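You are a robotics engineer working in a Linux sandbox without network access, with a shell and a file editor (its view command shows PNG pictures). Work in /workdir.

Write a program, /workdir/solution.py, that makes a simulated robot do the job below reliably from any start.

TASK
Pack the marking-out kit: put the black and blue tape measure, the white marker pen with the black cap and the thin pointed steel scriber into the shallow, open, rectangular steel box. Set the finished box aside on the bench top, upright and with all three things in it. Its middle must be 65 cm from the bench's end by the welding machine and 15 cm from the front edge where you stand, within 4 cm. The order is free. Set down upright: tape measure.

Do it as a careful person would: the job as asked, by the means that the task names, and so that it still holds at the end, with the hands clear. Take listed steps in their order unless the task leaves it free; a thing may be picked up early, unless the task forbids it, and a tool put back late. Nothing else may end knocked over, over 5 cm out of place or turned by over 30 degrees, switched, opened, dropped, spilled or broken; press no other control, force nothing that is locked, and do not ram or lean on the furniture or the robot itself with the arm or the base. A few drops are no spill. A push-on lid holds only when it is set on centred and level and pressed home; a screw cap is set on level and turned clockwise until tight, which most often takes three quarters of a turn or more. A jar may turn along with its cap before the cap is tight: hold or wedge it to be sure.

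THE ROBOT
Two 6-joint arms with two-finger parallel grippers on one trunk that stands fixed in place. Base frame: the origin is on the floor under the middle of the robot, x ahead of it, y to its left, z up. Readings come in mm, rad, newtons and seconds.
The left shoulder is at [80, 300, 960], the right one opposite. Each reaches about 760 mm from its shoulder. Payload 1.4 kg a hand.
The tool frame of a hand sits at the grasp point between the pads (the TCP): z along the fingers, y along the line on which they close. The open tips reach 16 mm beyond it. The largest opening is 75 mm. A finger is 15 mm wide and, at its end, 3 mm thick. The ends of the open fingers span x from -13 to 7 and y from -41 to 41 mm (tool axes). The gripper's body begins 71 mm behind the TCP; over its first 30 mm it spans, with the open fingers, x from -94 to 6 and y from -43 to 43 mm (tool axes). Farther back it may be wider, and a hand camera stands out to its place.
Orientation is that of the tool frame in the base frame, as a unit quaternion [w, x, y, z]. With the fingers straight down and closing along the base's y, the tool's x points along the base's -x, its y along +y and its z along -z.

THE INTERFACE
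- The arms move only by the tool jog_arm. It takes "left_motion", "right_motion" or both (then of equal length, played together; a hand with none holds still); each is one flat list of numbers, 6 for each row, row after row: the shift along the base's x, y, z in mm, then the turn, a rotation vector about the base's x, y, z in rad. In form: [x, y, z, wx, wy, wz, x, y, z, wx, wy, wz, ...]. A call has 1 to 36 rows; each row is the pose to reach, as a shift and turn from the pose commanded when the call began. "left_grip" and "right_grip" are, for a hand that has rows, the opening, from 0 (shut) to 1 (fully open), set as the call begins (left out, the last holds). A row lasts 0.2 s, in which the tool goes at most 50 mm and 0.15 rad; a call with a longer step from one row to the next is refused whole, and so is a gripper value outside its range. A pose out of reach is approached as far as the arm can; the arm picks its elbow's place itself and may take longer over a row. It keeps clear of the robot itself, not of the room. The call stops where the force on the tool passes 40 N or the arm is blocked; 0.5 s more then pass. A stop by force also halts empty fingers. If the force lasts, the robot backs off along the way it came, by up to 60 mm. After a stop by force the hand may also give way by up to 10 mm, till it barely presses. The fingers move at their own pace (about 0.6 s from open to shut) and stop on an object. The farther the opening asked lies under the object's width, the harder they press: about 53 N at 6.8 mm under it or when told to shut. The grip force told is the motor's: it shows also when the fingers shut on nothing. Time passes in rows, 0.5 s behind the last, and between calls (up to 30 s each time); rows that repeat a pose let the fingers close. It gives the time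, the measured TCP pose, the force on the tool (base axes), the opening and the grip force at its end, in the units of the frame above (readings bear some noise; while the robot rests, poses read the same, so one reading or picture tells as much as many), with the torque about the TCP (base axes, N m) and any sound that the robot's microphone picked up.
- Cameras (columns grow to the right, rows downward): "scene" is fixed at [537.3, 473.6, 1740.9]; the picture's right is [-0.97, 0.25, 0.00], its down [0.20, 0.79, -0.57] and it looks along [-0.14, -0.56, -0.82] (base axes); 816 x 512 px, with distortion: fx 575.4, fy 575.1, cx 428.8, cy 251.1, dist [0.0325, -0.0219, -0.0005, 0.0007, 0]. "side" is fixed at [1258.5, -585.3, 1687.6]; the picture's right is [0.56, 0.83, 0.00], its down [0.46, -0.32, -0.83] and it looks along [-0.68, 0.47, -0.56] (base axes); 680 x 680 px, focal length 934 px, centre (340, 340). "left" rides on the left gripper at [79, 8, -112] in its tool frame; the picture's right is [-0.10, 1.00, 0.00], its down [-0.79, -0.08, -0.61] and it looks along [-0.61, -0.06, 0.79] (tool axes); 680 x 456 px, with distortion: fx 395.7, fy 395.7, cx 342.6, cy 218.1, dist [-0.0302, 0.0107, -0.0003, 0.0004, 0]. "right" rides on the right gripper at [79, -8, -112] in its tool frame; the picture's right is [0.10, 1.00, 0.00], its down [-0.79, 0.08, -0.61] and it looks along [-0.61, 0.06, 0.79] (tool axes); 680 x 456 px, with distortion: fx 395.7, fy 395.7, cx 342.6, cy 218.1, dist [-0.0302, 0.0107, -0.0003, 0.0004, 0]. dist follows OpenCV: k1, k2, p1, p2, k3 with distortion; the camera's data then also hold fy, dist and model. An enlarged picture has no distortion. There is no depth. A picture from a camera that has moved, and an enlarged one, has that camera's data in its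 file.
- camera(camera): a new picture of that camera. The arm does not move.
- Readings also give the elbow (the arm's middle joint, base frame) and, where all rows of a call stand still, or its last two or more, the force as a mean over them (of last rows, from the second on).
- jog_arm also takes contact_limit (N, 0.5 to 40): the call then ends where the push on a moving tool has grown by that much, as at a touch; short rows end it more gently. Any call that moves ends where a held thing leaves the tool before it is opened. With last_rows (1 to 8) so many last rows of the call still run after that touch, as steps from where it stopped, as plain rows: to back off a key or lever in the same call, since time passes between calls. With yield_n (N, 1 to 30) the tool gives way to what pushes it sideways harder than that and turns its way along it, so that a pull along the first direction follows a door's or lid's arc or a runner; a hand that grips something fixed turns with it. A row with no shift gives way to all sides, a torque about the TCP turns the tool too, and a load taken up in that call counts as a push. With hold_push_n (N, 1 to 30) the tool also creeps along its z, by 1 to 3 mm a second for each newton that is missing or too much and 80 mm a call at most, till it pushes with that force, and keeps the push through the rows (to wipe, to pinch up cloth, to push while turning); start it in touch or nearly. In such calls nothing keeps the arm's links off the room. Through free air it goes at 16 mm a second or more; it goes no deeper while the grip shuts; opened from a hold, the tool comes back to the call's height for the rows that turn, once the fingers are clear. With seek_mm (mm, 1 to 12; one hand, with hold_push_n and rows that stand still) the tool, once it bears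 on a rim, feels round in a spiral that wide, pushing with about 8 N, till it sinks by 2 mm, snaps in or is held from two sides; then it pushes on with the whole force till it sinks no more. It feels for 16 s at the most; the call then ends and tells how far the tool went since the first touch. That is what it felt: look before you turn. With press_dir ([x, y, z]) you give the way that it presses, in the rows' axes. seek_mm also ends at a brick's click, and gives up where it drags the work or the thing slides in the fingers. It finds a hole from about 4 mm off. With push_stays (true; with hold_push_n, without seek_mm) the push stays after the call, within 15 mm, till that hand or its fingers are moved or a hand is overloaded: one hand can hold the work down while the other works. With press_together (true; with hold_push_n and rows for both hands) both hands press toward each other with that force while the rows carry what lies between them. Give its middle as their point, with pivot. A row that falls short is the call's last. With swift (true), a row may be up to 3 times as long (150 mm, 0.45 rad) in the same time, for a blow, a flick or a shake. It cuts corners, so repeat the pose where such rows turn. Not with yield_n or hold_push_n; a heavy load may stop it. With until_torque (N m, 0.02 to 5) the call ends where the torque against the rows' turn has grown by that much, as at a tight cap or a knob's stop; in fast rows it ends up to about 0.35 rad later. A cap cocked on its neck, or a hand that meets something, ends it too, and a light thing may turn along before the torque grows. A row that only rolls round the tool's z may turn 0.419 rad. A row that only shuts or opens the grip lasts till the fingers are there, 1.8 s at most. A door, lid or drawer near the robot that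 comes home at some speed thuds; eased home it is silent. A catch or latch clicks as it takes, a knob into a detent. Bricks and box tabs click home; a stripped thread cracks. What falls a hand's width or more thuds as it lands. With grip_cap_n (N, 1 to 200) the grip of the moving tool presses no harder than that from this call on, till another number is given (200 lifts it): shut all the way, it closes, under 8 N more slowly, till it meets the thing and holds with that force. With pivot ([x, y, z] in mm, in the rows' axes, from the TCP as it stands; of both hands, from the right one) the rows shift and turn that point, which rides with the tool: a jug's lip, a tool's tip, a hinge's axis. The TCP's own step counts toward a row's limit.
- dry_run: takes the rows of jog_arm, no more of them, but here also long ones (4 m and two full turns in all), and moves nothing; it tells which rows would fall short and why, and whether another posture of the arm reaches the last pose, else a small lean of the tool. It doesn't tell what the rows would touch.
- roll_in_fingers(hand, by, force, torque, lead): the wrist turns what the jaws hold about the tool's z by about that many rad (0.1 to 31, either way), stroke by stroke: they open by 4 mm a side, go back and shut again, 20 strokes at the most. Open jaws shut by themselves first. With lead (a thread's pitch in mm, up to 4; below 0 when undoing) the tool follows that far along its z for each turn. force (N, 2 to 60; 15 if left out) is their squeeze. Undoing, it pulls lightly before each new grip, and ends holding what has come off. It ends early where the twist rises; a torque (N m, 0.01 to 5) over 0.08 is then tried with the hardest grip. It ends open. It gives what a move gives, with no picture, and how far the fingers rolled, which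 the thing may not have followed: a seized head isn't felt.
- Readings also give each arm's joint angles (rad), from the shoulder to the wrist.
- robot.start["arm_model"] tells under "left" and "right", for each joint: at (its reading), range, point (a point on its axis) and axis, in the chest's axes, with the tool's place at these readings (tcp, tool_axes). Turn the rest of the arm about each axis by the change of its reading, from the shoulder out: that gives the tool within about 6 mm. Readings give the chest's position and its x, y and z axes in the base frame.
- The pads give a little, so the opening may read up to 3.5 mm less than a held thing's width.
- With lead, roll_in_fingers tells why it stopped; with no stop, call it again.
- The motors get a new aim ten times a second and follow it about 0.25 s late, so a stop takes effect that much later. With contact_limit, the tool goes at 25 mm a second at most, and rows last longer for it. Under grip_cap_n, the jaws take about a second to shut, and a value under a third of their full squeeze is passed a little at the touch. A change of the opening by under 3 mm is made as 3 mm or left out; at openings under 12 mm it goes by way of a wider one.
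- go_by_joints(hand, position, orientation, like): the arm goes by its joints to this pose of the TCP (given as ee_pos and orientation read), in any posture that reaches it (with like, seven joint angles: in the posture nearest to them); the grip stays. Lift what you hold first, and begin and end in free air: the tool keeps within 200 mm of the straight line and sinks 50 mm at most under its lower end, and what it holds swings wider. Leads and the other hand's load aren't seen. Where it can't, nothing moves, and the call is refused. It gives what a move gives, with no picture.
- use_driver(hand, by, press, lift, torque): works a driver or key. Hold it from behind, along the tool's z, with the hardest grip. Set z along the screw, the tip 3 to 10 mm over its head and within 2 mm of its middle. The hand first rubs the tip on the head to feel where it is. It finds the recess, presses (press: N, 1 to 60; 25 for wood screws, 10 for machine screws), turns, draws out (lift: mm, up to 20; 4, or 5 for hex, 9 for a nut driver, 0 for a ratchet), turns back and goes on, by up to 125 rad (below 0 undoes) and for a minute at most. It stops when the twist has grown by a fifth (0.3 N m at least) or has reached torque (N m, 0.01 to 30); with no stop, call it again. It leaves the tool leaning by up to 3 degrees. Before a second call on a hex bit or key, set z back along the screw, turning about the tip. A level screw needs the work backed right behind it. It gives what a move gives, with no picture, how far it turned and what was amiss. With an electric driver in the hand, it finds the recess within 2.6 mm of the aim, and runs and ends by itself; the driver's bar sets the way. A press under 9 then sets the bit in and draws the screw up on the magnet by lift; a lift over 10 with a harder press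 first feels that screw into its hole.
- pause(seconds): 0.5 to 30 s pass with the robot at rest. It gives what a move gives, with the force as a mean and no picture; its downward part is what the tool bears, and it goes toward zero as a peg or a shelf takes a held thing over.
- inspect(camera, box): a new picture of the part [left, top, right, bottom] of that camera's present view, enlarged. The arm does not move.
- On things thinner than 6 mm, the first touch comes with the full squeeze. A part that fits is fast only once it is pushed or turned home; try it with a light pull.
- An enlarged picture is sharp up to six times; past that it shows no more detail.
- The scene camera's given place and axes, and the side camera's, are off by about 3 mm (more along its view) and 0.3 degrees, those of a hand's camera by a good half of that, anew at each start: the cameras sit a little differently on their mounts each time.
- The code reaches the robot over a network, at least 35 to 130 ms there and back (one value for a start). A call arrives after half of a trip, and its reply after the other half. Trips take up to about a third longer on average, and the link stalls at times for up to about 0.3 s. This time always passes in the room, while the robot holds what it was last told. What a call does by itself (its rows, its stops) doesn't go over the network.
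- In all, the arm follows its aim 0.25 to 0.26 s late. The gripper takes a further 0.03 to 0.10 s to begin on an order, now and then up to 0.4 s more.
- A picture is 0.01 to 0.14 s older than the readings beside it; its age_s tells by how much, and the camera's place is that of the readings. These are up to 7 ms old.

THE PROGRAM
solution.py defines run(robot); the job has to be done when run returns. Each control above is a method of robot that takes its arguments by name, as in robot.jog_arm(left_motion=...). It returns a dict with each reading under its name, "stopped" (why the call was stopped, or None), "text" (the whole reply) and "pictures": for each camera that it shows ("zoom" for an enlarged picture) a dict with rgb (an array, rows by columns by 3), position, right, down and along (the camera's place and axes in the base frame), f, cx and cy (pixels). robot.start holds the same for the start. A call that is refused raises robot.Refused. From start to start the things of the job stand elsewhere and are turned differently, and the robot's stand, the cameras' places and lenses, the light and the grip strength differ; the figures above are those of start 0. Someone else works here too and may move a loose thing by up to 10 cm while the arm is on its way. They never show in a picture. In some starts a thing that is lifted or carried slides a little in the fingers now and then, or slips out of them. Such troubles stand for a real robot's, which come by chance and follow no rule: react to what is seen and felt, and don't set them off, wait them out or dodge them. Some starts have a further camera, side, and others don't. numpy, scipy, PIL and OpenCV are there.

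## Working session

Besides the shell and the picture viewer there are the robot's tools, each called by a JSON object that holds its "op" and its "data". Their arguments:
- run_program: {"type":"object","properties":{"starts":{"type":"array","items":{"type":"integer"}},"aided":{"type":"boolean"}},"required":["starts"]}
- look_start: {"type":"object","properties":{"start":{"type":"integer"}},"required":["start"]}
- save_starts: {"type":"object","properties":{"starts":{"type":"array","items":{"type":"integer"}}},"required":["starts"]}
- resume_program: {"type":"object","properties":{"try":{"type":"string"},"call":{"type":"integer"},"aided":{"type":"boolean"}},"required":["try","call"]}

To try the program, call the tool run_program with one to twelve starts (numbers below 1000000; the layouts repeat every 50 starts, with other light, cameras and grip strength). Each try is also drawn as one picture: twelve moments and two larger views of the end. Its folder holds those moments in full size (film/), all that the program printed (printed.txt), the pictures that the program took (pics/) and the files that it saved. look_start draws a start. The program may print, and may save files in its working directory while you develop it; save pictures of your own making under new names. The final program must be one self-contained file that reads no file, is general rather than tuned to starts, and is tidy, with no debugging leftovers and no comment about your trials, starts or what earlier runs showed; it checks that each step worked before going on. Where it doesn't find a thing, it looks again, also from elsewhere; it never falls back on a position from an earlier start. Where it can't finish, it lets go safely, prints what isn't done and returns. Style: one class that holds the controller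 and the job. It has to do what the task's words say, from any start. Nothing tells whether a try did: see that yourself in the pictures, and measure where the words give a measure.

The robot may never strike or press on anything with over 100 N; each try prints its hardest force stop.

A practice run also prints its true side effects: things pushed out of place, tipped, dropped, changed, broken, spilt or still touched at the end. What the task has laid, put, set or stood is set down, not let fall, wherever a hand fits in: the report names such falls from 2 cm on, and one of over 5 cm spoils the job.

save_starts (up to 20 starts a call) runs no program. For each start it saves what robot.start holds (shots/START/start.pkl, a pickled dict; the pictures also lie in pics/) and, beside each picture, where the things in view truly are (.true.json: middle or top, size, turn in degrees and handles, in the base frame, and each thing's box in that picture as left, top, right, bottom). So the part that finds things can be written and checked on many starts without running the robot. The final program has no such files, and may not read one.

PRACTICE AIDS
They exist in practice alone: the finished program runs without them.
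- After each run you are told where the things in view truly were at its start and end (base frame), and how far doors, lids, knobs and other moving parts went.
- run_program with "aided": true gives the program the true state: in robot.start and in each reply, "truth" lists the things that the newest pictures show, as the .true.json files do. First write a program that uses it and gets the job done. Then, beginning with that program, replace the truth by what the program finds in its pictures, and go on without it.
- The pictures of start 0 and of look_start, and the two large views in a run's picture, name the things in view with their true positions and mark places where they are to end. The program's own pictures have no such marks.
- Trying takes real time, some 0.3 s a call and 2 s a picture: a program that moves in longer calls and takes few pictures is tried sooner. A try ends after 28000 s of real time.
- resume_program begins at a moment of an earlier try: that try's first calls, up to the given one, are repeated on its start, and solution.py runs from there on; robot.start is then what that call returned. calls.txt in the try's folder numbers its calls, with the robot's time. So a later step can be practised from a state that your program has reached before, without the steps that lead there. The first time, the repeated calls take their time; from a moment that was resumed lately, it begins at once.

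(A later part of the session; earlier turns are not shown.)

```bash
cd /workdir; cat src/3_bench.py src/4_planning.py
```

```text
# ---------------------------------------------------------------- the bench top

CELL = 2.0
BENCH_GRID = combos(np.arange(200, 900, CELL), np.arange(-1100, 700, CELL), [BENCH]).reshape(350, 900, 3)


# The errors that are estimated: the scene camera's shift and turn, and what each arm's joint readings are off by.
JOINT_ERRORS = {"left": slice(6, 12), "right": slice(12, 18)}
DRIFT = np.diag([0.0] * 6 + [0.002 ** 2] * 12)


def first_doubt(scene):
    """The covariance of the errors before any picture. The joints' errors turn a hand more than they shift its fingertips."""
    postures = combos((-0.4, 0.4), [0.7], [1.1], [1.0], [0], [0])

    def surprise(errors):
        shifts = [pose_for(hand, postures + errors[part])[0] - pose_for(hand, postures)[0] for hand, part in JOINT_ERRORS.items()]
        return np.r_[scene.axes @ errors[:3] / (3, 3, 6), errors[3:6] / 0.005, errors[6:] / 0.05, np.ravel(shifts) / 4]

    slopes = np.array([surprise(1e-4 * nudge) / 1e-4 for nudge in np.eye(18)])
    return np.linalg.inv(slopes @ slopes.T)


def on_bench(eye, ways):
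    return eye + ways * (BENCH - eye[2]) / ways[..., 2:]


def recast(scene, errors, points):
    """Where points of the bench top truly lie that the scene camera, taken as given, puts here."""
    return on_bench(scene.eye + errors[:3], (points - scene.eye) @ turn(errors[3:6]).T)


def charted(scene, errors, points):
    """The reverse of recast."""
    return on_bench(scene.eye, (points - scene.eye - errors[:3]) @ turn(errors[3:6]))


def last_edge(view, patch, rows, plain, least):
    """The last of the first rows of a patch of the bench's plane that is a colour step with a plain stretch behind it."""
    colour = look_up(layer(view, view.colour, 0.8, patch.mean((0, 1))), pixels(view, patch))
    steps = np.ma.masked_invalid(cv2.filter2D(colour[3:] - colour[:-3], -1, np.full((1, 9), 1 / 9)))
    steps = np.ma.concatenate([steps.mean(2, keepdims=True), 2 * (steps - steps.mean(2, keepdims=True))], 2)
    sizes = np.ma.median(np.ma.sqrt((steps ** 2).sum(2)), 1).filled(0) * (steps[..., 0].count(1) * CELL >= least)
    for k in range(rows, 5, -1):
        behind = sizes[k + 7:k + int(plain / CELL)]
        if sizes[k] == sizes[k - 5:k + 6].max() > max(0.045, 2 * behind.max()) and (behind > 0).mean() > 0.3:
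            return patch[k + 1:k + 3].mean((0, 1))
    return None


def grain(view, grid, front):
    """The mottling of the bare bench top on the grid, and where it can be trusted."""
    light = look_up(layer(view, view.light, 0.8, grid.mean((0, 1))), pixels(view, grid))
    steep = (view.eye[2] - BENCH) / length(grid - view.eye) > 0.25
    seen = (np.isfinite(light) & steep & (grid[..., 0] > front + 8)).astype(np.float32)
    light = np.nan_to_num(light)

    def smooth(sigma):
        return cv2.GaussianBlur(light * seen, (0, 0), sigma) / (cv2.GaussianBlur(seen, (0, 0), sigma) + 1e-4)

    outlines = (np.abs(smooth(1) - smooth(3)) * seen > 0.07).astype(np.uint8)
    seen = seen * (1 - cv2.dilate(outlines, np.ones((7, 7), np.uint8)))
    return np.clip(smooth(1) - smooth(4), -0.04, 0.04) * seen, seen


def grain_matches(view, cells, chart, front, reach):
    """Bench points as the view places them, where the same patches lie on the chart, whose cells truly lie as given,
    and how many patches were sought."""
    half, shift = 16, int(reach / CELL)
    i, j = ((view.eye[:2] - BENCH_GRID[0, 0, :2]) / CELL).astype(int)
    window = np.s_[max(i - 220, 0):max(i + 260, 64), max(j - 260, 0):max(j + 260, 64)]
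    grid, known, trusted = cells[window], np.pad(chart[0][window], shift), chart[1][window]
    marks, seen = grain(view, grid, front - reach)
    found, sought = [], 0
    for i in range(half, grid.shape[0] - half, 12):
        for j in range(half, grid.shape[1] - half, 12):
            patch = np.s_[i - half:i + half, j - half:j + half]
            if seen[patch].mean() < 0.55 or trusted[patch].mean() < 0.3:
                continue
            sought += 1
            around = known[i - half:i + half + 2 * shift, j - half:j + half + 2 * shift]
            fits = cv2.matchTemplate(around, marks[patch], cv2.TM_CCORR_NORMED)
            _, best, _, (x, y) = cv2.minMaxLoc(fits)
            if best > 0.35 and 0 < x < 2 * shift and 0 < y < 2 * shift:
                peak = [k - shift + (a - b) / (2 * (a + b - 2 * best) - 1e-9)
                        for k, a, b in ((y, fits[y - 1, x], fits[y + 1, x]), (x, fits[y, x - 1], fits[y, x + 1]))]
                found.append((grid[i, j], BENCH_GRID[window][i, j] + CELL * np.r_[peak, 0]))
    return *np.reshape(found, (-1, 2, 3)).transpose(1, 0, 2), sought


def agreeing(eye, seen, known):
    """The largest set of matches that one small turn of the camera explains."""
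    rays, wanted = unit(seen - eye), unit(known - eye)
    best = np.zeros(len(rays), bool)
    for pair in np.random.default_rng(0).integers(len(rays), size=(300, 2)) if len(rays) else ():
        if length(rays[pair[0]] - rays[pair[1]]) > 0.15:
            swing = Rotation.align_vectors(wanted[pair], rays[pair])[0]
            fits = length(swing.apply(rays) - wanted) < 0.018
            if swing.magnitude() < 0.2 and fits.sum() > best.sum():
                best = fits
    return best


# ---------------------------------------------------------------- planning

TILTS = np.radians([-30, -15, 0, 10, 20, 28, 35, 41, 46, 50, 53])
PLAY = 11.0  # how much wider than a thing the fingers open to let go of it


def grasp(openings, tips, along=(0,), skew=(0,), lean=(0,), run_ups=(0,)):
    """How a thing may be taken: how wide open (the best first), with the tips how high, where along it,
    how many degrees askew and leaning, and after sliding in along it from how far."""
    return SimpleNamespace(openings=openings, tips=tips, along=along, skew=skew, lean=lean, run_ups=run_ups)


GRIPS = {"scriber": grasp((42, 60, 26), (0,), (-68, -60, -45, -30, -10, 10, 30), (0, 15, 30, 45), (0, 4)),
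         "marker": grasp((64, 75, 52, 34), (1,), (-62, -55, -45, -30, -10, 10, 30, 45, 55, 62), (0, 15, 28, 38, 46), (0, 12)),
         "tape": grasp((75, 52), (28, 38), skew=(0, 12, 24)),
         "fallen tape": grasp((75,), (6,), along=(12,), run_ups=(0, 20, 40)),
         "box": grasp((32, 18), (6,))}


def both_ways(degrees):
    return np.radians(np.unique(np.r_[degrees, np.negative(degrees)]))


def block_of(name, place):
    """A thing as a block: x, y, yaw, half length, half width and the height of its top."""
    return (*place, SIZE[name][0] / 2, SIZE[name][1] / 2, BOX_FLOOR + SIZE[name][2])


def walls_of(place):
    long, wide, high = SIZE["box"][0] / 2, SIZE["box"][1] / 2, BENCH + SIZE["box"][2]
    middles = placed(place[None], np.array([(0, wide - 1, 0), (0, 1 - wide, 0), (long - 1, 0, 0), (1 - long, 0, 0)]))[0]
    return [(x, y, place[2] + k // 2 * np.pi / 2, (long, wide)[k // 2], WALL / 2, high) for k, (x, y, _) in enumerate(middles)]


def widened(blocks, margin):
    return [(*block[:3], block[3] + margin, block[4] + margin, block[5]) for block in blocks]


def outlines(name, places):
    """Points all over the foot of a thing, out to its outline, for each of the places."""
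    return placed(places, combos(*(np.linspace(-size / 2, size / 2, int(size / 22) + 2) for size in SIZE[name][:2]), [BENCH]))


def load_balls(name, place, floor, point, frame):
    """A thing that stands at the place, as balls in the frame of a tool at this pose."""
    radius = min(SIZE[name]) / 2
    grid = combos(*(np.linspace(radius - size / 2, size / 2 - radius, int(size / radius) - 1) for size in SIZE[name]))
    middles = placed(place[None], grid + (floor + SIZE[name][2] / 2) * UP)[0]
    return np.c_[(middles - point) @ frame, np.full(len(grid), 1.2 * radius)]


def gaps(points, radii, blocks):
    """The least distance between each set of balls and the blocks; below zero where they overlap."""
    least = np.full(points.shape[:-2], 999.0)
    for block in blocks:
        x, y = within(block, points)
        beyond = np.stack([np.abs(x) - block[3], np.abs(y) - block[4], points[..., 2] - block[5]], -1)
        distance = length(np.maximum(beyond, 0)) + np.minimum(beyond.max(-1), 0) - radii
        least = np.minimum(least, distance.min(-1))
    return least


def hand_gaps(hand, points, frames, opening, blocks):
    """How far the hand at these poses is from the blocks and, but for its fingers, from the bench top."""
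    balls = hand_balls(hand, opening)
    middles = points[:, None] + balls[:, :3] @ frames.transpose(0, 2, 1)
    above = (middles[..., 2] - balls[:, 3])[:, balls[:, 2] < -30].min(1) - BOX_FLOOR
    return np.minimum(gaps(middles, balls[:, 3], blocks), above + 3)


def tightness(gap, wanted):
    """The cost of having less room than wanted."""
    return np.where(gap < 1.5, np.inf, 4 * np.maximum(1 - gap / wanted, 0) ** 2)


def cramped(name, gap):
    """The cost of setting a thing down this close to something. The tape, which may topple, needs the most room."""
    return 2.2 * tightness(gap - 4, 17.0) if name == "tape" else 1.6 * tightness(gap - 4, 15.0)


def strain(joints):
    """The cost of being near the joints' limits."""
    spare = np.minimum(joints - JOINT_LOW, JOINT_HIGH - joints) / [0.3, 0.3, 0.35, 0.2, 0.2, 0.2]
    return np.where(spare.min(-1) < 0, np.inf, 1.5 * (np.maximum(1 - spare, 0) ** 2).sum(-1))


def stance(spots, tips, headings, tilts, leans, opening):
    """Tool poses with the fingers' ends on either side of the spots and their lowest corner at the height of tips."""
    frames = aimed(headings, tilts, leans)
    points = spots - 12 * frames[..., 2]
    lowest = points[:, 2] + (frames[:, 2] @ combos((-7, 7), (-opening / 2 - 3, opening / 2 + 3), [16]).T).min(1)
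    rising = unit(UP - frames[:, 2:, 1] * frames[..., 1])
    return points + rising * ((tips - lowest) / rising[:, 2])[:, None], frames


def hoisted(hand, joints, height):
    """The posture with the hand raised by turning the shoulder alone, which is always within reach."""
    radius = length((pose_for(hand, joints)[0] - shoulder_of(hand))[..., :2]) - 20
    raised = np.array(joints)
    raised[..., 1] -= np.arcsin(np.minimum(height / radius, 0.7))
    return raised


def raised(hand, joints, height):
    """The posture from which a soft arm, which drifts outward as it sinks, comes down at this one."""
    point, frame = pose_for(hand, joints)
    above = joints_for(hand, point + height * UP - 4 * level(joints[0]), frame)
    return above if np.isfinite(strain(above)) else hoisted(hand, joints, height)


def table(**columns):
    """The options, one to a row, that aren't ruled out, the cheapest first."""
    cost = columns["cost"]
    columns = {key: values if np.ndim(values) else np.full(len(cost), values) for key, values in columns.items()}
    order = np.argsort(cost)[:np.isfinite(cost).sum()]
    return np.rec.fromarrays([values[order] for values in columns.values()],
                             [(key, float, values.shape[1:]) for key, values in columns.items()])


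def checked(hand, offsets, poses, opening, blocks, cost, wanted=10.0, most=2500):
    """Joint angles for the poses, and their cost with that of strain and of tight room added."""
    joints = joints_for(hand, *poses)
    cost = cost + strain(joints - np.minimum(offsets, [9, 9, 0.08, 9, 9, 9]))
    best = np.argsort(cost)[:min(most, np.isfinite(cost).sum())]
    room = np.full(len(cost), np.inf)
    room[best] = tightness(hand_gaps(hand, poses[0][best], poses[1][best], opening, blocks), wanted)
    return joints, cost + room


def pick_options(hand, offsets, name, place, floor, blocks, front):
    """The ways to take a thing. Closing on it askew turns it to the heading of the hand."""
    grip, found = GRIPS[name], []
    along, flip, skew, tilt, lean, run_up, tips = combos(grip.along, (0, np.pi), both_ways(grip.skew), TILTS,
                                                         both_ways(grip.lean), grip.run_ups, grip.tips).T
    spots = np.r_[place[:2], floor + SIZE[name][2] / 2] + along[:, None] * level(place[2])
    cost = (along / 50) ** 2 + (skew / 0.4) ** 2 + (lean != 0) + 0.6 * (tilt / 0.7) ** 2 + (run_up.max() - run_up) / 10
    cost += (tips - tips.min()) / 3 + 2 * np.clip((front + 15 - spots[:, 0]) / 15, 0, 2)
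    cost += np.maximum(np.abs(along) - 0.41 * SIZE[name][0], 0)
    levers = np.linspace(-0.5, 0.5, 9) * (SIZE[name][0] - SIZE[name][1]) - along[:, None]
    swept = np.hstack([spots[:, None] + levers[..., None] * level(place[2] + share * skew)[:, None] for share in (0.5, 1)])
    cost += 8 * (skew != 0) * (gaps(swept, SIZE[name][1] / 2, blocks) < 0)
    for rank, opening in enumerate(grip.openings):
        points, frames = stance(spots, floor + tips, place[2] + flip + skew, tilt, lean, opening)
        between = points[:, None] + combos((-4, 4), np.linspace(-opening / 2, opening / 2, 14), [13]) @ frames.transpose(0, 2, 1)
        total = cost + np.where(gaps(between, 6.0, blocks) < 0, np.inf, 0)
        joints, total = checked(hand, offsets, (points, frames), opening, [*blocks, block_of(name, place)], total)
        if run_up.any():
            joints, total = checked(hand, offsets, (points - run_up[:, None] * level(place[2]), frames), opening, blocks, total)
        found.append(table(cost=total + 0.2 * rank, joints=joints, opening=opening, run_up=run_up, ahead=along * np.cos(flip),
                           flip=flip, tilt=tilt, tips=tips, width=SIZE[name][1]))
    found = np.sort(np.concatenate(found), order="cost").view(np.recarray)
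    return found[np.sort(np.unique(np.c_[found.ahead, found.tilt], axis=0, return_index=True)[1])][:30]


def righting(picks):
    """The picks of a fallen tape from which a quarter turn stands it up, as they hold it after that turn."""
    picks = picks.copy()
    wanted = picks.tilt - np.cos(picks.flip) * np.pi / 2
    picks.tilt = np.clip(wanted, np.radians(-41), np.radians(53))
    picks.cost += ((wanted - picks.tilt) / 0.1) ** 2
    picks.ahead, picks.flip, picks.tips = 0.0, np.pi / 2, 13.0
    return picks[np.abs(wanted - picks.tilt) < 0.16]


def put_options(hand, offsets, name, picks, spots, floor, blocks):
    """The ways to set a thing, taken as in one of the picks, down at one of the spots (x, y, yaw, cost)."""
    opening = min(picks.width[0] + PLAY, WIDEST)
    pick, spot, lean = combos(np.arange(len(picks)), np.arange(len(spots)), both_ways(GRIPS[name].lean)).T
    held, (x, y, yaw, cost) = picks[pick.astype(int)], spots[spot.astype(int)].T
    middles = np.c_[x, y, np.full(len(x), floor + SIZE[name][2] / 2)] + held.ahead[:, None] * level(yaw + held.flip)
    poses = stance(middles, floor + held.tips, yaw + held.flip, held.tilt, lean, opening)
    joints, cost = checked(hand, offsets, poses, opening, blocks, cost + held.cost + 3 * np.abs(lean))
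    return table(cost=cost, joints=joints, pick=pick, place=np.c_[x, y, yaw])


def free_spots(name, places, blocks, front):
    """Those of the places at which the thing has room and is borne by the bench, with the cost of tight room."""
    feet = outlines(name, places)
    cost = cramped(name, gaps(feet, 0.0, blocks)) + np.where(places[:, 0] < front + 20, np.inf, 0)
    cost += np.clip((front + 10 - feet[..., 0].min(1)) / 25, 0, 2)
    return np.c_[places, cost][np.isfinite(cost)]


def box_spots(name, box, blocks, front):
    """Places for a thing inside the box."""
    yaws = np.radians(np.arange(0, 360, 15 if name == "tape" else 7.5))
    inside = combos(np.arange(-90, 91, 10), np.arange(-45, 46, 7.5), yaws)
    inside = inside[(np.abs(outlines(name, inside)[..., :2]) < np.array(SIZE["box"][:2]) / 2 - 8).all((1, 2))]
    places = placed(box[None], inside * [1, 1, 0])[0] + (inside[:, 2:] + box[2]) * UP
    return free_spots(name, places, blocks, front)


def ease(name, spots, hand, tilts=TILTS):
    """The cost of reaching each of the spots with the one of these tilts that suits it best."""
    spot, tilt = combos(np.arange(len(spots)), tilts).T
    x, y, heading = spots[spot.astype(int), :3].T
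    poses = stance(np.c_[x, y, BENCH + 0 * x], BENCH + GRIPS[name].tips[0], heading, tilt, 0.0, 0.0)
    cost = strain(joints_for(hand, *poses)) + 0.6 * (tilt / 0.7) ** 2
    return cost.reshape(len(spots), len(tilts)).min(1)


def bench_spots(name, near, hand, blocks, front):
    """Roomy places on the bench top, the cheaper the nearer they are and the more ways the hand has to take the thing there."""
    places = combos(np.arange(front + 25, front + 260, 25), np.arange(-480, 481, 40), np.radians(np.arange(0, 360, 20)))
    spots = free_spots(name, places, widened(blocks, 35), front)
    outward = unit(spots[:, :2] - shoulder_of(hand)[:2])
    spots[:, 3] += length(spots[:, :2] - near[:2]) / 300 + length(level(spots[:, 2])[:, :2] - outward)
    for tilt in TILTS[[4, 6, 8]]:
        spots[:, 3] += np.minimum(ease(name, spots, hand, [tilt]), 4)
    return spots


def later_spots(name, spots, hand):
    """The better spots for a thing that this hand is nearer to, with the cost of reaching them added."""
    cost = spots[:, 3] + np.minimum(ease(name, spots, hand), ease(name, spots, OTHER[hand]) + 3)
    return np.c_[spots[:, :3], cost][np.argsort(cost)[:500]]


def crowding(name, spots, later):
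    """For each spot of a thing, the least cost of the spots that it leaves for one or two later things (name, spots)."""
    def clashes(name, spots, other, other_spots):
        feet = outlines(other, other_spots[:, :3])
        return np.array([cramped(other, gaps(feet, 0.0, [block_of(name, spot[:3])]) - 2) for spot in spots])

    left = later[0][1][:, 3] + clashes(name, spots, *later[0])
    if len(later) > 1:
        pairs = later[1][1][:, 3] + clashes(*later[0], *later[1])
        left += np.array([(pairs + row).min(1) for row in clashes(name, spots, *later[1])])
    return np.minimum(left.min(1), 20.0)


def away_from(block, box, front):
    """A point near by to take the box to, so that there is room round the block."""
    targets = box + combos(np.arange(-120, 121, 40), np.arange(-120, 121, 40), [0])
    feet = outlines("box", targets)
    worth = np.minimum(gaps(feet, 0.0, [block]), 80) - length(targets - box) / 10
    worth[(feet[..., 0].min(1) < front - 25) | (feet[..., 0].max(1) > front + FREE_DEPTH - 15)] = -np.inf
    return targets[worth.argmax(), :2]


def shift_options(hand, offsets, box, target, contents, loose, front):
    """The ways to pinch a wall of the box and take it all or part of the way to the target."""
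    long, wide = np.array(SIZE["box"][:2]) / 2 - 1
    holds = np.vstack([combos(np.arange(-90, 91, 30), (-wide, wide), (0, np.pi), TILTS),
                       combos((-long, long), (-36, 0, 36), (-np.pi / 2, np.pi / 2), TILTS)])

    def poses(boxes, holds):
        spots = boxes * [1, 1, 0] + holds[:, :1] * level(boxes[:, 2]) + holds[:, 1:2] * level(boxes[:, 2] + np.pi / 2)
        return stance(spots + BENCH * UP, BENCH + GRIPS["box"].tips[0], boxes[:, 2] + holds[:, 2], holds[:, 3], 0.0, 0.0)

    tries = [checked(hand, offsets, poses(box[None], holds), opening, [*walls_of(box), *contents, *loose],
                     length(holds[:, :2]) / 50 + 0.4 * (holds[:, 3] / 0.7) ** 2, wanted=11.0) for opening in GRIPS["box"].openings]
    costs = np.array([cost for _, cost in tries])
    swing, share = combos(np.radians(np.arange(-75, 76, 15)), (1, 0.7, 0.4)).T
    ways = box + np.linspace(0, 1, 7)[1:, None] * np.c_[share[:, None] * (target - box[:2]), swing][:, None]
    feet = outlines("box", ways.reshape(-1, 3)).reshape(len(ways), -1, 3)
    limit = max(front + FREE_DEPTH - 15, outlines("box", box[None])[..., 0].max())
    rest = (1 - share) * length(target - box[:2]) / 8 + 1.5 * np.abs(swing)
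    rest += np.where((feet[..., 0].max(1) > limit) | (gaps(feet, 0.0, loose) < 4), np.inf, 0)

    hold, way = combos(np.flatnonzero(np.isfinite(costs.min(0))), np.arange(len(ways))).astype(int).T
    route = joints_for(hand, *poses(ways[way].reshape(-1, 3), np.repeat(holds[hold], 6, 0))).reshape(-1, 6, 6)
    return table(cost=costs.min(0)[hold] + rest[way] + strain(route - offsets).max(1), joints=tries[0][0][hold], route=route,
                 opening=np.take(GRIPS["box"].openings, costs.argmin(0)[hold]), place=ways[way, -1])
```

```bash
cd /workdir; sed -n 1,300p src/5_control.py
```

```text
# ---------------------------------------------------------------- the controller and the job

HOVER, WAITING = 55.0, 78.0  # how high a load is carried, and how high an open hand waits: above even the tape
SLIDE = {"scriber": 0.0, "marker": 0.0, "tape": 26.0, "fallen tape": 10.0}  # allowance for a load that slid down in the fingers
NO_LOAD = np.zeros((0, 4))


class KitPacker:
    """The controller of the two arms and their cameras, and the job done with them."""

    def __init__(self, robot):
        self.robot = robot
        self.readings = dict(robot.start)
        self.scene = view_of(robot.start["pictures"]["scene"])
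        self.errors, self.doubt, self.calibrated = np.zeros(18), first_doubt(self.scene), dict.fromkeys(SIDE, 0)
        self.parked = {hand: self.parking(hand) for hand in SIDE}
        self.loads = {hand: NO_LOAD for hand in SIDE}
        self.front = self.goal = self.chart = None
        self.places = {}
        self.unconfirmed = {}
        self.laid = set()
        self.leeway = 11.0  # how far over the bench, as reckoned, fingers may come to bear and still close
        self.handled = False
        self.done = dict.fromkeys((*ORDER, "box"), False)

    # ------------------------------------------------------------ moving

    def read_pose(self, hand):
        w, x, y, z = self.readings[hand + "_orientation"]
        return np.array(self.readings[hand + "_ee_pos"], float), Rotation.from_quat([x, y, z, w]).as_matrix()

    def offsets(self, hand):
        return self.errors[JOINT_ERRORS[hand]]

    def joints(self, hand):
        """The arm's true joint angles, as far as the bench's grain has shown the readings to be off."""
        return joints_for(hand, *self.read_pose(hand)) + self.offsets(hand)

    def pose(self, hand):
        return pose_for(hand, self.joints(hand))

    def opening(self, hand):
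        return self.readings[hand + "_opening"]

    def jog(self, hand, rows, opening=None, **options):
        """Plays the rows. Returns whether they ran to their end."""
        if opening is not None:
            options[hand + "_grip"] = float(np.clip(opening / WIDEST, 0, 1))
        reply = self.robot.jog_arm(**{hand + "_motion": np.ravel(rows).tolist()}, **options)
        self.readings.update(reply)
        return not reply["stopped"]

    def follow(self, hand, route, speed=40.0, **options):
        """Moves through these joint angles at no more than speed mm a row, easing in and out."""
        corners = np.vstack([self.joints(hand), route]) - self.offsets(hand)
        path = np.vstack([np.linspace(a, b, 60) for a, b in zip(corners, corners[1:])])
        points, frames = pose_for(hand, path)
        swings = Rotation.from_matrix(frames[1:] @ frames[:-1].transpose(0, 2, 1)).magnitude()
        effort = np.r_[0, np.cumsum(np.maximum(length(np.diff(points, axis=0)) / speed, swings / min(0.13, speed / 200)) + 1e-9)]
        count = int(effort[-1]) + 4
        pace = np.minimum(1, np.minimum(np.arange(count) + 1, np.arange(count, 0, -1)) / 3)
        marks = np.r_[0, np.cumsum(pace)] / pace.sum() * effort[-1]
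        points, frames = pose_for(hand, np.stack([np.interp(marks, effort, angles) for angles in path.T], -1))
        for first in range(0, count, 36):
            rows = slice(first + 1, first + 37)
            turns = Rotation.from_matrix(frames[rows] @ frames[first].T).as_rotvec()
            if not self.jog(hand, np.c_[points[rows] - points[first], turns], **options):
                return False
        return True

    def settle(self, hand, route, speed=15.0, slack=2.0):
        """Follows the route, then makes up for what the soft joints fell short of its end. Returns whether it got there."""
        for _ in range(6):
            if not self.follow(hand, route, speed):
                return False
            route, miss = route[-1:], length(self.pose(hand)[0] - pose_for(hand, route[-1])[0])
            there = miss < slack and np.abs(self.joints(hand) - route[0]).max() < 0.01 * slack
            if there or length(self.readings[hand + "_ft_force"]) > 22:
                break
        return miss < slack + 5

    def touch_down(self, hand):
        """Sinks gently till the hand bears on something. Returns the height of the hand then."""
        self.jog(hand, np.zeros((22, 6)), hold_push_n=4, press_dir=[0, 0, -1])
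        return self.pose(hand)[0][2]

    def grip(self, hand, opening):
        return self.jog(hand, np.zeros((5, 6)), opening)

    def lift(self, hand, height):
        return self.settle(hand, [hoisted(hand, self.joints(hand), height)], slack=10.0)

    def travel(self, hand, goal, speed=40.0, opening=None, headroom=35.0):
        """Moves to a posture, with the hand and its load passing over all that lies on the bench."""
        start, blocks = self.joints(hand), self.obstacles()
        lows = np.vstack([(0, 0, 16, 0), self.loads[hand]])
        for height in (0, 15, 30, 50, 80, 120, 170):
            route = [hoisted(hand, start, height), hoisted(hand, goal, height), goal]
            points, frames = pose_for(hand, np.linspace(*route[:2], 25))
            middles = points[:, None] + lows[:, :3] @ frames.transpose(0, 2, 1)
            room = np.minimum(hand_gaps(hand, points, frames, opening or self.opening(hand), blocks), gaps(middles, lows[:, 3], blocks))
            if room.min() > 12 and (middles[..., 2] - lows[:, 3]).min() > BENCH + headroom:
                break
        return self.follow(hand, route, speed, opening=opening)

    def least_hiding(self, hand, postures, points):
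        """The first of the postures in which the arm hides the fewest of the points from the scene camera."""
        return max(postures, key=lambda posture: shown(behind_balls(self.scene, arm_balls(hand, posture, WIDEST), 10), points))

    def parking(self, hand):
        """A folded posture in which the arm hides little of the bench."""
        postures = [np.array([SIDE[hand] * yaw, -0.3, 1.7, 1.35, 0, 0]) for yaw in (0.6, 0.3, 0.9, 1.2, 0.0)]
        return self.least_hiding(hand, postures, combos(np.arange(340, 760, 20), np.arange(-480, 481, 20), [BENCH]))

    def swung_aside(self, hand, joints, place):
        """The posture turned about the arm's base, with the hand still over the bench, so that it hides little round the place."""
        postures = hoisted(hand, joints, 40.0) + np.outer(sorted(both_ways(range(0, 61, 10)), key=abs), np.eye(6)[0])
        x, y, _ = pose_for(hand, postures)[0].T
        good = (x > self.front + 40) & (y * SIDE[hand] > -120) & (np.abs(y) < 580)
        around = combos(*[np.arange(-160, 161, 20)] * 2, [BENCH]) + place * [1, 1, 0]
        return self.least_hiding(hand, [postures[0], *postures[good]], around)

    def park(self, *hands):
        for hand in hands or SIDE:
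            if np.abs(self.joints(hand) - self.parked[hand]).max() > 0.25:
                self.travel(hand, self.parked[hand])

    def obstacles(self, *but):
        """The blocks that a hand must keep clear of."""
        blocks = [(self.front + FREE_DEPTH + 300, 0, 0, 300, 1000, BENCH + 45)]
        for name, place in self.places.items():
            if name not in but:
                blocks += walls_of(place) if name == "box" else [block_of(name, place)]
        return blocks

    # ------------------------------------------------------------ looking

    def without_arms(self, view):
        for hand in SIDE:
            balls = [arm_balls(hand, self.joints(hand), self.opening(hand)), in_base(self.loads[hand], *self.pose(hand))]
            view = behind_balls(view, np.vstack(balls), 10)
        return view

    def scene_view(self, near=None, radius=0.0):
        """A new picture of the scene camera, enlarged round a place if one is given and in view."""
        picture = None
        if near is not None:
            cube = combos((-radius, radius), (-radius, radius), (BENCH, BENCH + 50)) + [near[0], near[1], 0]
            spots, limit = pixels(self.scene, cube), self.scene.light.shape[::-1]
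            low, high = np.clip(spots.min(0), 0, limit), np.clip(spots.max(0), 0, limit)
            if (high - low).min() > 40:
                picture = self.robot.inspect(camera="scene", box=[int(v) for v in (*low, *high)])["pictures"]["zoom"]
        view = view_of(picture or self.robot.camera(camera="scene")["pictures"]["scene"])
        return self.without_arms(altered(view, eye=view.eye + self.errors[:3], axes=view.axes @ turn(self.errors[3:6]).T))

    def hand_view(self, hand):
        """A new picture of a hand's camera, put in its true place by the grain of the bench."""
        view = view_of(self.robot.camera(camera=hand)["pictures"][hand])
        point, frame = self.read_pose(hand)
        read = joints_for(hand, point, frame)
        mount, axes = (view.eye - point) @ frame, view.axes @ frame
        balls = np.vstack([hand_balls(hand, self.opening(hand))[:-4], self.loads[hand]])
        view = behind_balls(view, in_base(balls, point, frame), 2.5)

        def shifted(errors):
            point, frame = pose_for(hand, read + errors[JOINT_ERRORS[hand]])
            return altered(view, eye=point + frame @ mount, axes=axes @ frame.T)

        arm = arm_balls(OTHER[hand], self.joints(OTHER[hand]), self.opening(OTHER[hand]))
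        view.hidden = behind_balls(shifted(self.errors), arm, 15).hidden
        self.calibrated[hand] += self.calibrated[hand] > 1 and self.calibrate(shifted, 24) or self.calibrate(shifted, 56)
        return shifted(self.errors)

    def calibrate(self, shifted, widest):
        """Updates the errors so that a hand's view, as shifted by them, agrees with the chart. Returns whether it could."""
        firmness, errors = np.linalg.cholesky(np.linalg.inv(self.doubt + DRIFT)).T, self.errors
        cover = [block_of(name, place) for name, place in self.places.items()]
        for reach, share in ((widest, 0.12), (14, 0.25), (14, 0.36)):
            view = behind_blocks(shifted(errors), cover, 6)
            seen, known, sought = grain_matches(view, recast(self.scene, errors, BENCH_GRID), self.chart, self.front, reach)
            good = agreeing(view.eye, seen, recast(self.scene, errors, known))
            if good.sum() < max(12, share * sought):
                return False
            rays, weight = (seen[good] - view.eye) @ view.axes.T, 1 / np.sqrt(max(36.0, 2.0 * good.sum()))

            def surprise(errors):
                view = shifted(errors)
                misses = on_bench(view.eye, rays @ view.axes) - recast(self.scene, errors, known[good])
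                return np.r_[weight * misses[:, :2].ravel(), firmness @ (errors - self.errors)]

            fit = least_squares(surprise, errors, x_scale=[3.0] * 3 + [0.01] * 15)
            errors = fit.x
        self.errors, self.doubt = errors, np.linalg.inv(fit.jac.T @ fit.jac)
        return True

    def look_at(self, hand, target, turned=0.0):
        """The hand's view of the target from steeply above, clear of its fingers, with the wrist rolled about so far."""
        options = combos(np.radians(np.arange(-180, 180, 10)), np.radians(np.arange(-30, 51, 5)),
                         np.radians(np.arange(-40, 41, 10)), (260, 310, 360, 430, 520, 640, 800))
        frames = aimed(*options[:, :3].T)
        rays = frames @ unit(np.array([-0.43, 0.0, 0.9]))
        points = np.r_[target[:2], BENCH] - options[:, 3:] * rays - frames @ np.array([79.0, 0.0, -112.0])
        joints = joints_for(hand, points, frames)
        good = (np.minimum(joints - JOINT_LOW - self.offsets(hand).clip(0), JOINT_HIGH - joints) > 0.1).all(1)
        good &= points[:, 2] > BENCH + 115
        good &= (points[:, 0] > 230) & (points[:, 1] > -740) & (points[:, 1] < 580) & (points[:, 1] * SIDE[hand] > -120)
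        cost = 3 * rays[:, 2] + np.abs(options[:, 3] - 330) / 300 + 0.25 * (np.abs(joints[:, 4]) + np.abs(joints[:, 5] - turned))
        self.park(OTHER[hand])
        if good.any():
            self.travel(hand, joints[good][cost[good].argmin()], opening=WIDEST)
        return self.hand_view(hand)

    def without_others(self, view, name):
        """The view without what would be mistaken for the thing or hides it."""
        blocks = self.obstacles(*forms_of(name), "scriber", "marker" if name != "scriber" else name)[1:]
        if name in ("marker", "scriber"):
            view = painted_over(view, (self.front - 400, 0, 0, 400, 1200, BENCH))
            blocks.append((self.front - 414, 0, 0, 400, 1200, BENCH))
        return behind_blocks(view, blocks, 2)

    def candidates(self, name, view, middle, radius):
        """The places at which a thing fits best, as (score, form, place), the best first."""
        view, depths = self.without_others(view, name), (self.front, self.front + FREE_DEPTH)
        found = [(score + EXPECTED * self.as_noted(form, place), form, place)
                 for form in forms_of(name) for score, place in search(view, form, middle, radius, depths)]
        return sorted(found, key=lambda candidate: -candidate[0])

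    def form_of(self, name):
        return next((form for form in forms_of(name) if form in self.places), name)

    def as_noted(self, name, place):
        if name not in self.places:
            return False
        along, across = np.abs(within(self.places[name], place))
        swing = abs(wrap(place[2] - self.places[name][2], np.pi))
        return along < STEPS[name][0] + 6 and across < 9 and swing * SIZE[name][0] < 20

    def note(self, name, place):
        """Notes where a thing is. The box takes its contents along."""
        if name == "box" and name in self.places:
            before = self.places[name]
            place = np.r_[place[:2], before[2] + wrap(place[2] - before[2], np.pi)]
            for thing in self.contents():
                inside = np.r_[within(before, self.places[thing]), self.places[thing][2] - before[2]]
                self.places[thing] = placed(place[None], inside[None])[0, 0] + place[2] * UP
        self.places.pop(self.form_of(name), None)
        self.places[name] = place

    def spot(self, name, view, middle, radius):
        """Whether the view shows most of the thing, in one clear form, within the radius of the middle. If so, its place is noted."""
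        (score, form, place), *others = self.candidates(name, view, middle, radius)
        rivals = [other[0] for other in others if other[1] != form or name == "box" and length(other[2][:2] - place[:2]) > 15]
        clear = score > max(SURE, max(rivals, default=0) + 0.05) and shown(view, outlines(form, place[None])) > 0.5
        if clear:
            self.note(form, place)
        return clear

    def searches(self, name):
        """Views in which to look for a thing, with the middle and the radius of each search, the most promising first."""
        near = self.places.get(self.form_of(name))
        if near is not None:
            nearer = nearer_hand(near)
            if self.in_box(self.form_of(name)):
                yield self.look_at(nearer, near), near, 70
            self.park()
            yield self.scene_view(near, 110 + SIZE[name][0] / 2), near, 130
            yield self.look_at(nearer, near, 1.2), near, 160
            yield self.look_at(nearer, near, -1.2), near, 160
            if name in self.laid and self.in_box(name):
                return
        self.park()
        likely = [(self.scene_view(place, 50 + SIZE[name][0] / 2), place, 40)
                  for _, _, place in self.candidates(name, self.scene_view(), (self.front + 150, -50), 560)[:3]]
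        likely.sort(key=lambda where: -self.candidates(name, *where)[0][0])
        for _, place, _ in likely:
            yield self.look_at(nearer_hand(place), place), place, 50
        yield from likely
        for depth, turned in ((130, 0.0), (200, -1.2)):
            for y in (0, -160, 160, -320, -480, 320, 480):
                target = (self.front + depth, y)
                yield self.look_at("left" if y > turned else "right", target, turned), target, 170

    def find(self, name):
        return any(self.spot(name, *where) for where in self.searches(name))

    def still_there(self, hand, name):
        """How far a thing lies from its noted place, seen from the waiting hand or else from above; None if it isn't seen there.
        A place that the arm hides is trusted once the thing has been found there anew."""
        place, needed = self.places[name], SURE + 0.1 * (name == "box")  # from close by, a wall's foot may pass for its rim
        for look in (lambda: self.hand_view(hand), lambda: self.scene_view(place, 30 + SIZE[name][0] / 2)):
            score, seen = refined(self.without_others(look(), name), name, place)
            if score > needed and self.as_noted(name, seen):
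                return np.r_[seen[:2] - place[:2], wrap(seen[2] - place[2], np.pi)]
        doubted = self.unconfirmed.pop(name, None)
        if doubted is not None and length(doubted[:2] - place[:2]) < 8:
            return np.zeros(3)
        self.unconfirmed[name] = place
        return None
```

```bash
cd /workdir; sed -n 300,600p src/5_control.py
```

```text
    def in_box(self, name):
        if name == "box" or name not in self.places or "box" not in self.places:
            return False
        x, y = within(self.places["box"], outlines(name, self.places[name][None]))
        long, wide, _ = SIZE["box"]
        return bool(np.abs(x).max() < long / 2 + 6 and np.abs(y).max() < wide / 2 + 6 and np.ptp(y) < wide - WALL)

    def contents(self):
        return [name for name in self.places if self.in_box(name)]

    def loose(self):
        return [name for name in self.places if name != "box" and not self.in_box(name)]

    def survey(self):
        """Raises the hands, charts the bench top and measures its edges. Returns whether both were found."""
        for hand in SIDE:
            point, frame = self.pose(hand)
            self.follow(hand, [*(joints_for(hand, point + rise * UP, frame) for rise in (40, 80, 120) if point[2] + rise < BENCH + 110),
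                               self.parked[hand]], 25.0)
        view = self.scene_view()
        score, box = search(view, "box", (560, 0), 520, (280, 840))[0]
        if score > SURE:
            self.places["box"], view = box, behind_blocks(view, [block_of("box", box)], 10)
        edge = last_edge(view, BENCH_GRID[:, 300:800], 200, 280, 150)
        for y in (0, -250, 250):
            if edge is None:
                edge = last_edge(self.scene_view((480, y), 300), BENCH_GRID[:, 300:800], 200, 280, 100)
        if edge is None:
            return False
        self.front = edge[0]
        marks, seen = grain(view, BENCH_GRID, self.front)
        for y in (-660, 440, -330, 50):
            closer, trusted = grain(self.scene_view((self.front + 170, y), 210), BENCH_GRID, self.front)
            marks, seen = np.where(trusted > 0, closer, marks), np.maximum(seen, trusted)
        self.chart = marks, seen

        for hand in SIDE:
            for y, turned in ((150, 0.0), (370, 0.0), (260, 1.2), (260, -1.2), (40, 0.0)):
                if self.calibrated[hand] < 2:
                    self.look_at(hand, (self.front + 150, y * SIDE[hand]), turned)
        self.front = recast(self.scene, self.errors, edge)[0]
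        first, ends = int((self.front + 10 - BENCH_GRID[0, 0, 0]) / CELL), []
        for y, turned in ((-680, 0.0), (-790, 0.0), (-880, 0.0), (-780, -1.5), (-780, 1.5), (-950, 0.0)):
            view = self.look_at("right", (self.front + 70, y), turned)
            edge = last_edge(view, BENCH_GRID[first:first + 100, :420].transpose(1, 0, 2), 280, 200, 50)
            ends += [] if edge is None else [edge[1]]
            if len(ends) > 1 and np.abs(np.subtract(ends[:-1], ends[-1])).min() < 12:
                break
        if ends:
            self.goal = charted(self.scene, self.errors, np.array([self.front + FROM_FRONT, np.median(ends) + FROM_END, BENCH]))
        return bool(ends)

    # ------------------------------------------------------------ choosing

    def spots_for(self, name, floor, near, margin):
        """Places for a thing on the bench or in the box; there, with the cost of the room left for later things."""
        box, blocks = self.places["box"], widened(self.obstacles(*forms_of(name)), margin)
        spots = box_spots(name, box, blocks, self.front)
        if floor == BENCH:
            packer = min(SIDE, key=lambda hand: np.min(spots[:, 3] + ease(name, spots, hand), initial=99))
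            hand = nearer_hand(near) if name == "fallen tape" else packer
            return bench_spots(name, near, hand, [*blocks, block_of("box", box)], self.front)
        later = [(thing, box_spots(thing, box, blocks, self.front)) for thing in ORDER[ORDER.index(name) + 1:] if not self.in_box(thing)]
        later = [(thing, later_spots(thing, free, nearer_hand(self.places.get(thing, box)))) for thing, free in later if len(free)]
        if later and len(spots):
            spots[:, 3] += crowding(name, spots, later)
        return spots

    def plan(self, name, picks, floor, near, margin=0.0):
        """The cheapest way, with one of each hand's picks, to set a thing down in the box or on the bench, or None."""
        plans, spots = [], self.spots_for(name, floor, near, margin)
        for hand, options in picks.items():
            if len(options) and len(spots):
                puts = put_options(hand, self.offsets(hand), name, options, spots, floor, self.obstacles(*forms_of(name)))
                plans += [SimpleNamespace(name=name, hand=hand, pick=options[int(put.pick)], put=put, floor=floor,
                                          again={hand: options[[int(put.pick)]]}) for put in puts[:1]]
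        return min(plans, key=lambda plan: plan.put.cost, default=None)

    def choose(self, name):
        """The next move for a thing: into the box, or else onto the bench, stood up or where it is easier to take."""
        place, floor = self.places[name], BOX_FLOOR if self.in_box(name) else BENCH
        picks = {hand: pick_options(hand, self.offsets(hand), name, place, floor, self.obstacles(name), self.front) for hand in SIDE}
        if name == "fallen tape":
            best = self.plan("tape", {hand: righting(options) for hand, options in picks.items()}, BENCH, place)
        else:
            best = self.plan(name, picks, BOX_FLOOR, place)
        return best or self.plan(name, picks, BENCH, place)

    # ------------------------------------------------------------ handling

    def reach_for(self, hand, name, joints, opening):
        """Brings the open hand to just over a grasp, if the thing is still there. Returns the grasp as last seen, or None."""
        self.handled = True
        point, frame = pose_for(hand, joints)
        for back in (70, 35, 0):
            waiting = hoisted(hand, joints_for(hand, point - back * frame[:, 2] * [1, 1, 0], frame), WAITING)
            way = np.linspace(waiting, hoisted(hand, joints, 14.0), 6)
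            others = self.obstacles(*["fallen tape"] * (name == "fallen tape"))
            if np.isfinite(strain(way)).all() and hand_gaps(hand, *pose_for(hand, way), opening, others).min() > 4:
                break
        self.look_at(hand, point)
        change = self.still_there(hand, name) if self.travel(hand, waiting, opening=WIDEST) else None
        if change is None:
            return None
        lever = point - np.r_[self.places[name][:2], 0]
        across = unit(frame[:, 1] * [1, 1, 0])
        joints = joints_for(hand, point + across * ((change * [1, 1, 0] + change[2] * np.cross(UP, lever)) @ across), frame)
        if self.grip(hand, opening) and self.settle(hand, [waiting]) and self.settle(hand, [hoisted(hand, joints, 14.0)]):
            return joints
        self.lift(hand, HOVER)
        return None

    def holds(self, hand, width):
        return max(width - 8, 0.5) < self.opening(hand) < width + 5

    def withdraw(self, hand, opening):
        """Opens the hand and lifts it clear."""
        self.grip(hand, opening)
        self.loads[hand] = NO_LOAD
        self.lift(hand, HOVER + 10)

    def take(self, hand, name, pick):
        """Closes the hand on a thing. Returns whether it holds it."""
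        joints = self.reach_for(hand, name, pick.joints, pick.opening)
        if joints is None:
            return False
        point, frame = pose_for(hand, joints)
        if name.endswith("tape"):
            reached = self.settle(hand, [joints])
        else:
            reached = self.touch_down(hand) < point[2] + self.leeway
            self.leeway += 3 * (not reached and self.leeway < 18)
        if reached and pick.run_up:
            reached = self.settle(hand, [joints_for(hand, point + pick.run_up * level(self.places[name][2]), frame)], 5.0)
        if reached and self.grip(hand, 0.0) and self.holds(hand, pick.width):
            return True
        self.withdraw(hand, pick.opening)
        return False

    def set_down(self, plan):
        """Takes the load to its place and lowers it. Returns whether it is borne there, still held, at a fitting height."""
        hand, joints, slide = plan.hand, plan.put.joints, SLIDE[plan.name]
        above = hoisted(hand, joints, HOVER + slide)
        if not (self.travel(hand, above, 25.0, headroom=35 + slide) and self.holds(hand, plan.pick.width)):
            return False
        if plan.floor == BOX_FLOOR and self.still_there(hand, "box") is None:
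            return False
        if self.settle(hand, [above], slack=4.0):
            self.settle(hand, [raised(hand, joints, 16 + slide)])
        if not self.holds(hand, plan.pick.width):
            return False
        if self.touch_down(hand) < pose_for(hand, joints)[0][2] + self.leeway + 3 + slide and self.holds(hand, plan.pick.width):
            return True
        self.lift(hand, HOVER - 15)
        return False

    def carry(self, name, plan):
        """Takes a thing and sets it down: as planned, or with more room to spare if the box has moved or something is in the way."""
        hand, width, headroom = plan.hand, plan.pick.width, 35 + SLIDE[plan.name]
        if not self.take(hand, name, plan.pick):
            return
        origin, box = self.places.pop(name), self.places["box"]
        self.laid -= set(forms_of(name))
        self.loads[hand] = load_balls(plan.name, plan.put.place, plan.floor, *pose_for(hand, plan.put.joints))
        waiting = hoisted(hand, self.joints(hand), HOVER + SLIDE[plan.name])
        self.settle(hand, [waiting], slack=10.0)
        for margin in (5.0, 10.0, None, None):
            if self.holds(hand, width) and self.set_down(plan):
                self.places[plan.name] = plan.put.place
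                self.laid.add(plan.name)
                return self.withdraw(hand, width + PLAY)
            if self.holds(hand, width) and self.travel(hand, self.swung_aside(hand, waiting, box), 25.0, headroom=headroom):
                seen = self.spot("box", self.scene_view(box, 230), box, 130) or self.spot("box", self.hand_view(hand), box, 130)
                boxed = seen and margin and plan.name in ORDER and self.plan(plan.name, plan.again, BOX_FLOOR, origin, margin)
                plan = boxed or self.plan(plan.name, plan.again, BENCH, origin) or plan
        if self.holds(hand, width):
            self.travel(hand, waiting, 25.0, headroom=headroom)
        self.places[plan.name] = np.r_[self.pose(hand)[0][:2], origin[2]]
        self.let_go(hand)

    def let_go(self, hand):
        """Opens the hand where it is, once whatever it holds is borne."""
        opening = self.opening(hand)
        if opening > 0.5:
            for _ in range(3):
                if self.pose(hand)[0][2] - self.touch_down(hand) < 30:
                    break
        self.withdraw(hand, max(opening + PLAY, 20.0))

    def shift_box(self, target):
        """Pinches a wall of the box and takes it toward the target, just off the bench top. Returns whether there was a way to try."""
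        inside, outside = ([block_of(name, self.places[name]) for name in names] for names in (self.contents(), self.loose()))
        plans = [(option, hand) for hand in SIDE
                 for option in shift_options(hand, self.offsets(hand), self.places["box"], target, inside, outside, self.front)[:1]]
        if not plans:
            return False
        plan, hand = min(plans, key=lambda plan: plan[0].cost)
        joints = self.reach_for(hand, "box", plan.joints, plan.opening)
        if joints is not None:
            if self.settle(hand, [joints]) and self.grip(hand, 0.0) and self.opening(hand) < WALL + 5:
                if self.follow(hand, hoisted(hand, np.vstack([joints, plan.route]), 6.0), 8.0):
                    self.settle(hand, plan.route[-1:], 6.0)
                    self.note("box", plan.place)
            self.withdraw(hand, plan.opening)
        return True

    def make_room(self, name):
        """Shifts the box away from a thing that lies close beside it. Returns whether there was a way to try."""
        box, block = self.places["box"], block_of(name, self.places[name])
        close = name in self.loose() and gaps(outlines("box", box[None]), 0.0, [block])[0] < 50
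        return close and self.shift_box(away_from(block, box, self.front))

    # ------------------------------------------------------------ the job

    def pack(self, name):
        """Gets a thing into the box; one that fell in is set down anew. Returns whether it was seen there, the tape upright."""
        relays = 0
        for tries_left in range(11, -1, -1):
            if not (self.find("box") and self.find(name)):
                return False
            if not tries_left or self.in_box(name) and name in self.laid:
                break
            for other in set(self.loose()) - set(forms_of(name)):
                self.find(other)
            form = self.form_of(name)
            plan = self.choose(form)
            relays += plan is not None and plan.floor == BENCH and form == name
            if plan is not None and relays < 3:
                self.carry(form, plan)
            elif not self.make_room(form):
                break
        return self.in_box(name)

    def set_aside(self):
        """Gets the box to its goal. Returns whether it was seen there."""
        for tries_left in range(5, -1, -1):
            if not self.find("box"):
                return False
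            goal = recast(self.scene, self.errors, self.goal)[:2]
            off = length(self.places["box"][:2] - goal)
            if off < 0.35 * TOLERANCE or not (tries_left and self.shift_box(goal)):
                return off < TOLERANCE

    def work(self):
        """Goes over the job until a round finds nothing left that it can do."""
        if not (self.survey() and self.find("box")):
            return
        for name in reversed(ORDER):
            self.find(name)
        for _ in range(4):
            self.handled = False
            for name in ORDER:
                self.done[name] = self.pack(name)
            self.done["box"] = self.set_aside()
            if not self.handled:
                break

    def run(self):
        """Does the job, leaves the hands empty and clear, and tells what isn't done."""
        for step in (self.work, self.clear_away):
            try:
                step()
            except self.robot.Refused as refusal:
                print("A move was refused:", refusal)
        wording = {"box": "the box isn't seen at its place", "tape": "the tape measure isn't seen upright in the box"}
        undone = [wording.get(name, f"the {name} isn't seen in the box") for name, done in self.done.items() if not done]
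        print("Not done: " + "; ".join(undone) + "." if undone else "The kit is packed and set aside.")

    def clear_away(self):
        for hand in SIDE:
            if len(self.loads[hand]):
                self.let_go(hand)
        if self.front is not None:
            self.park()


def run(robot):
    KitPacker(robot).run()
```

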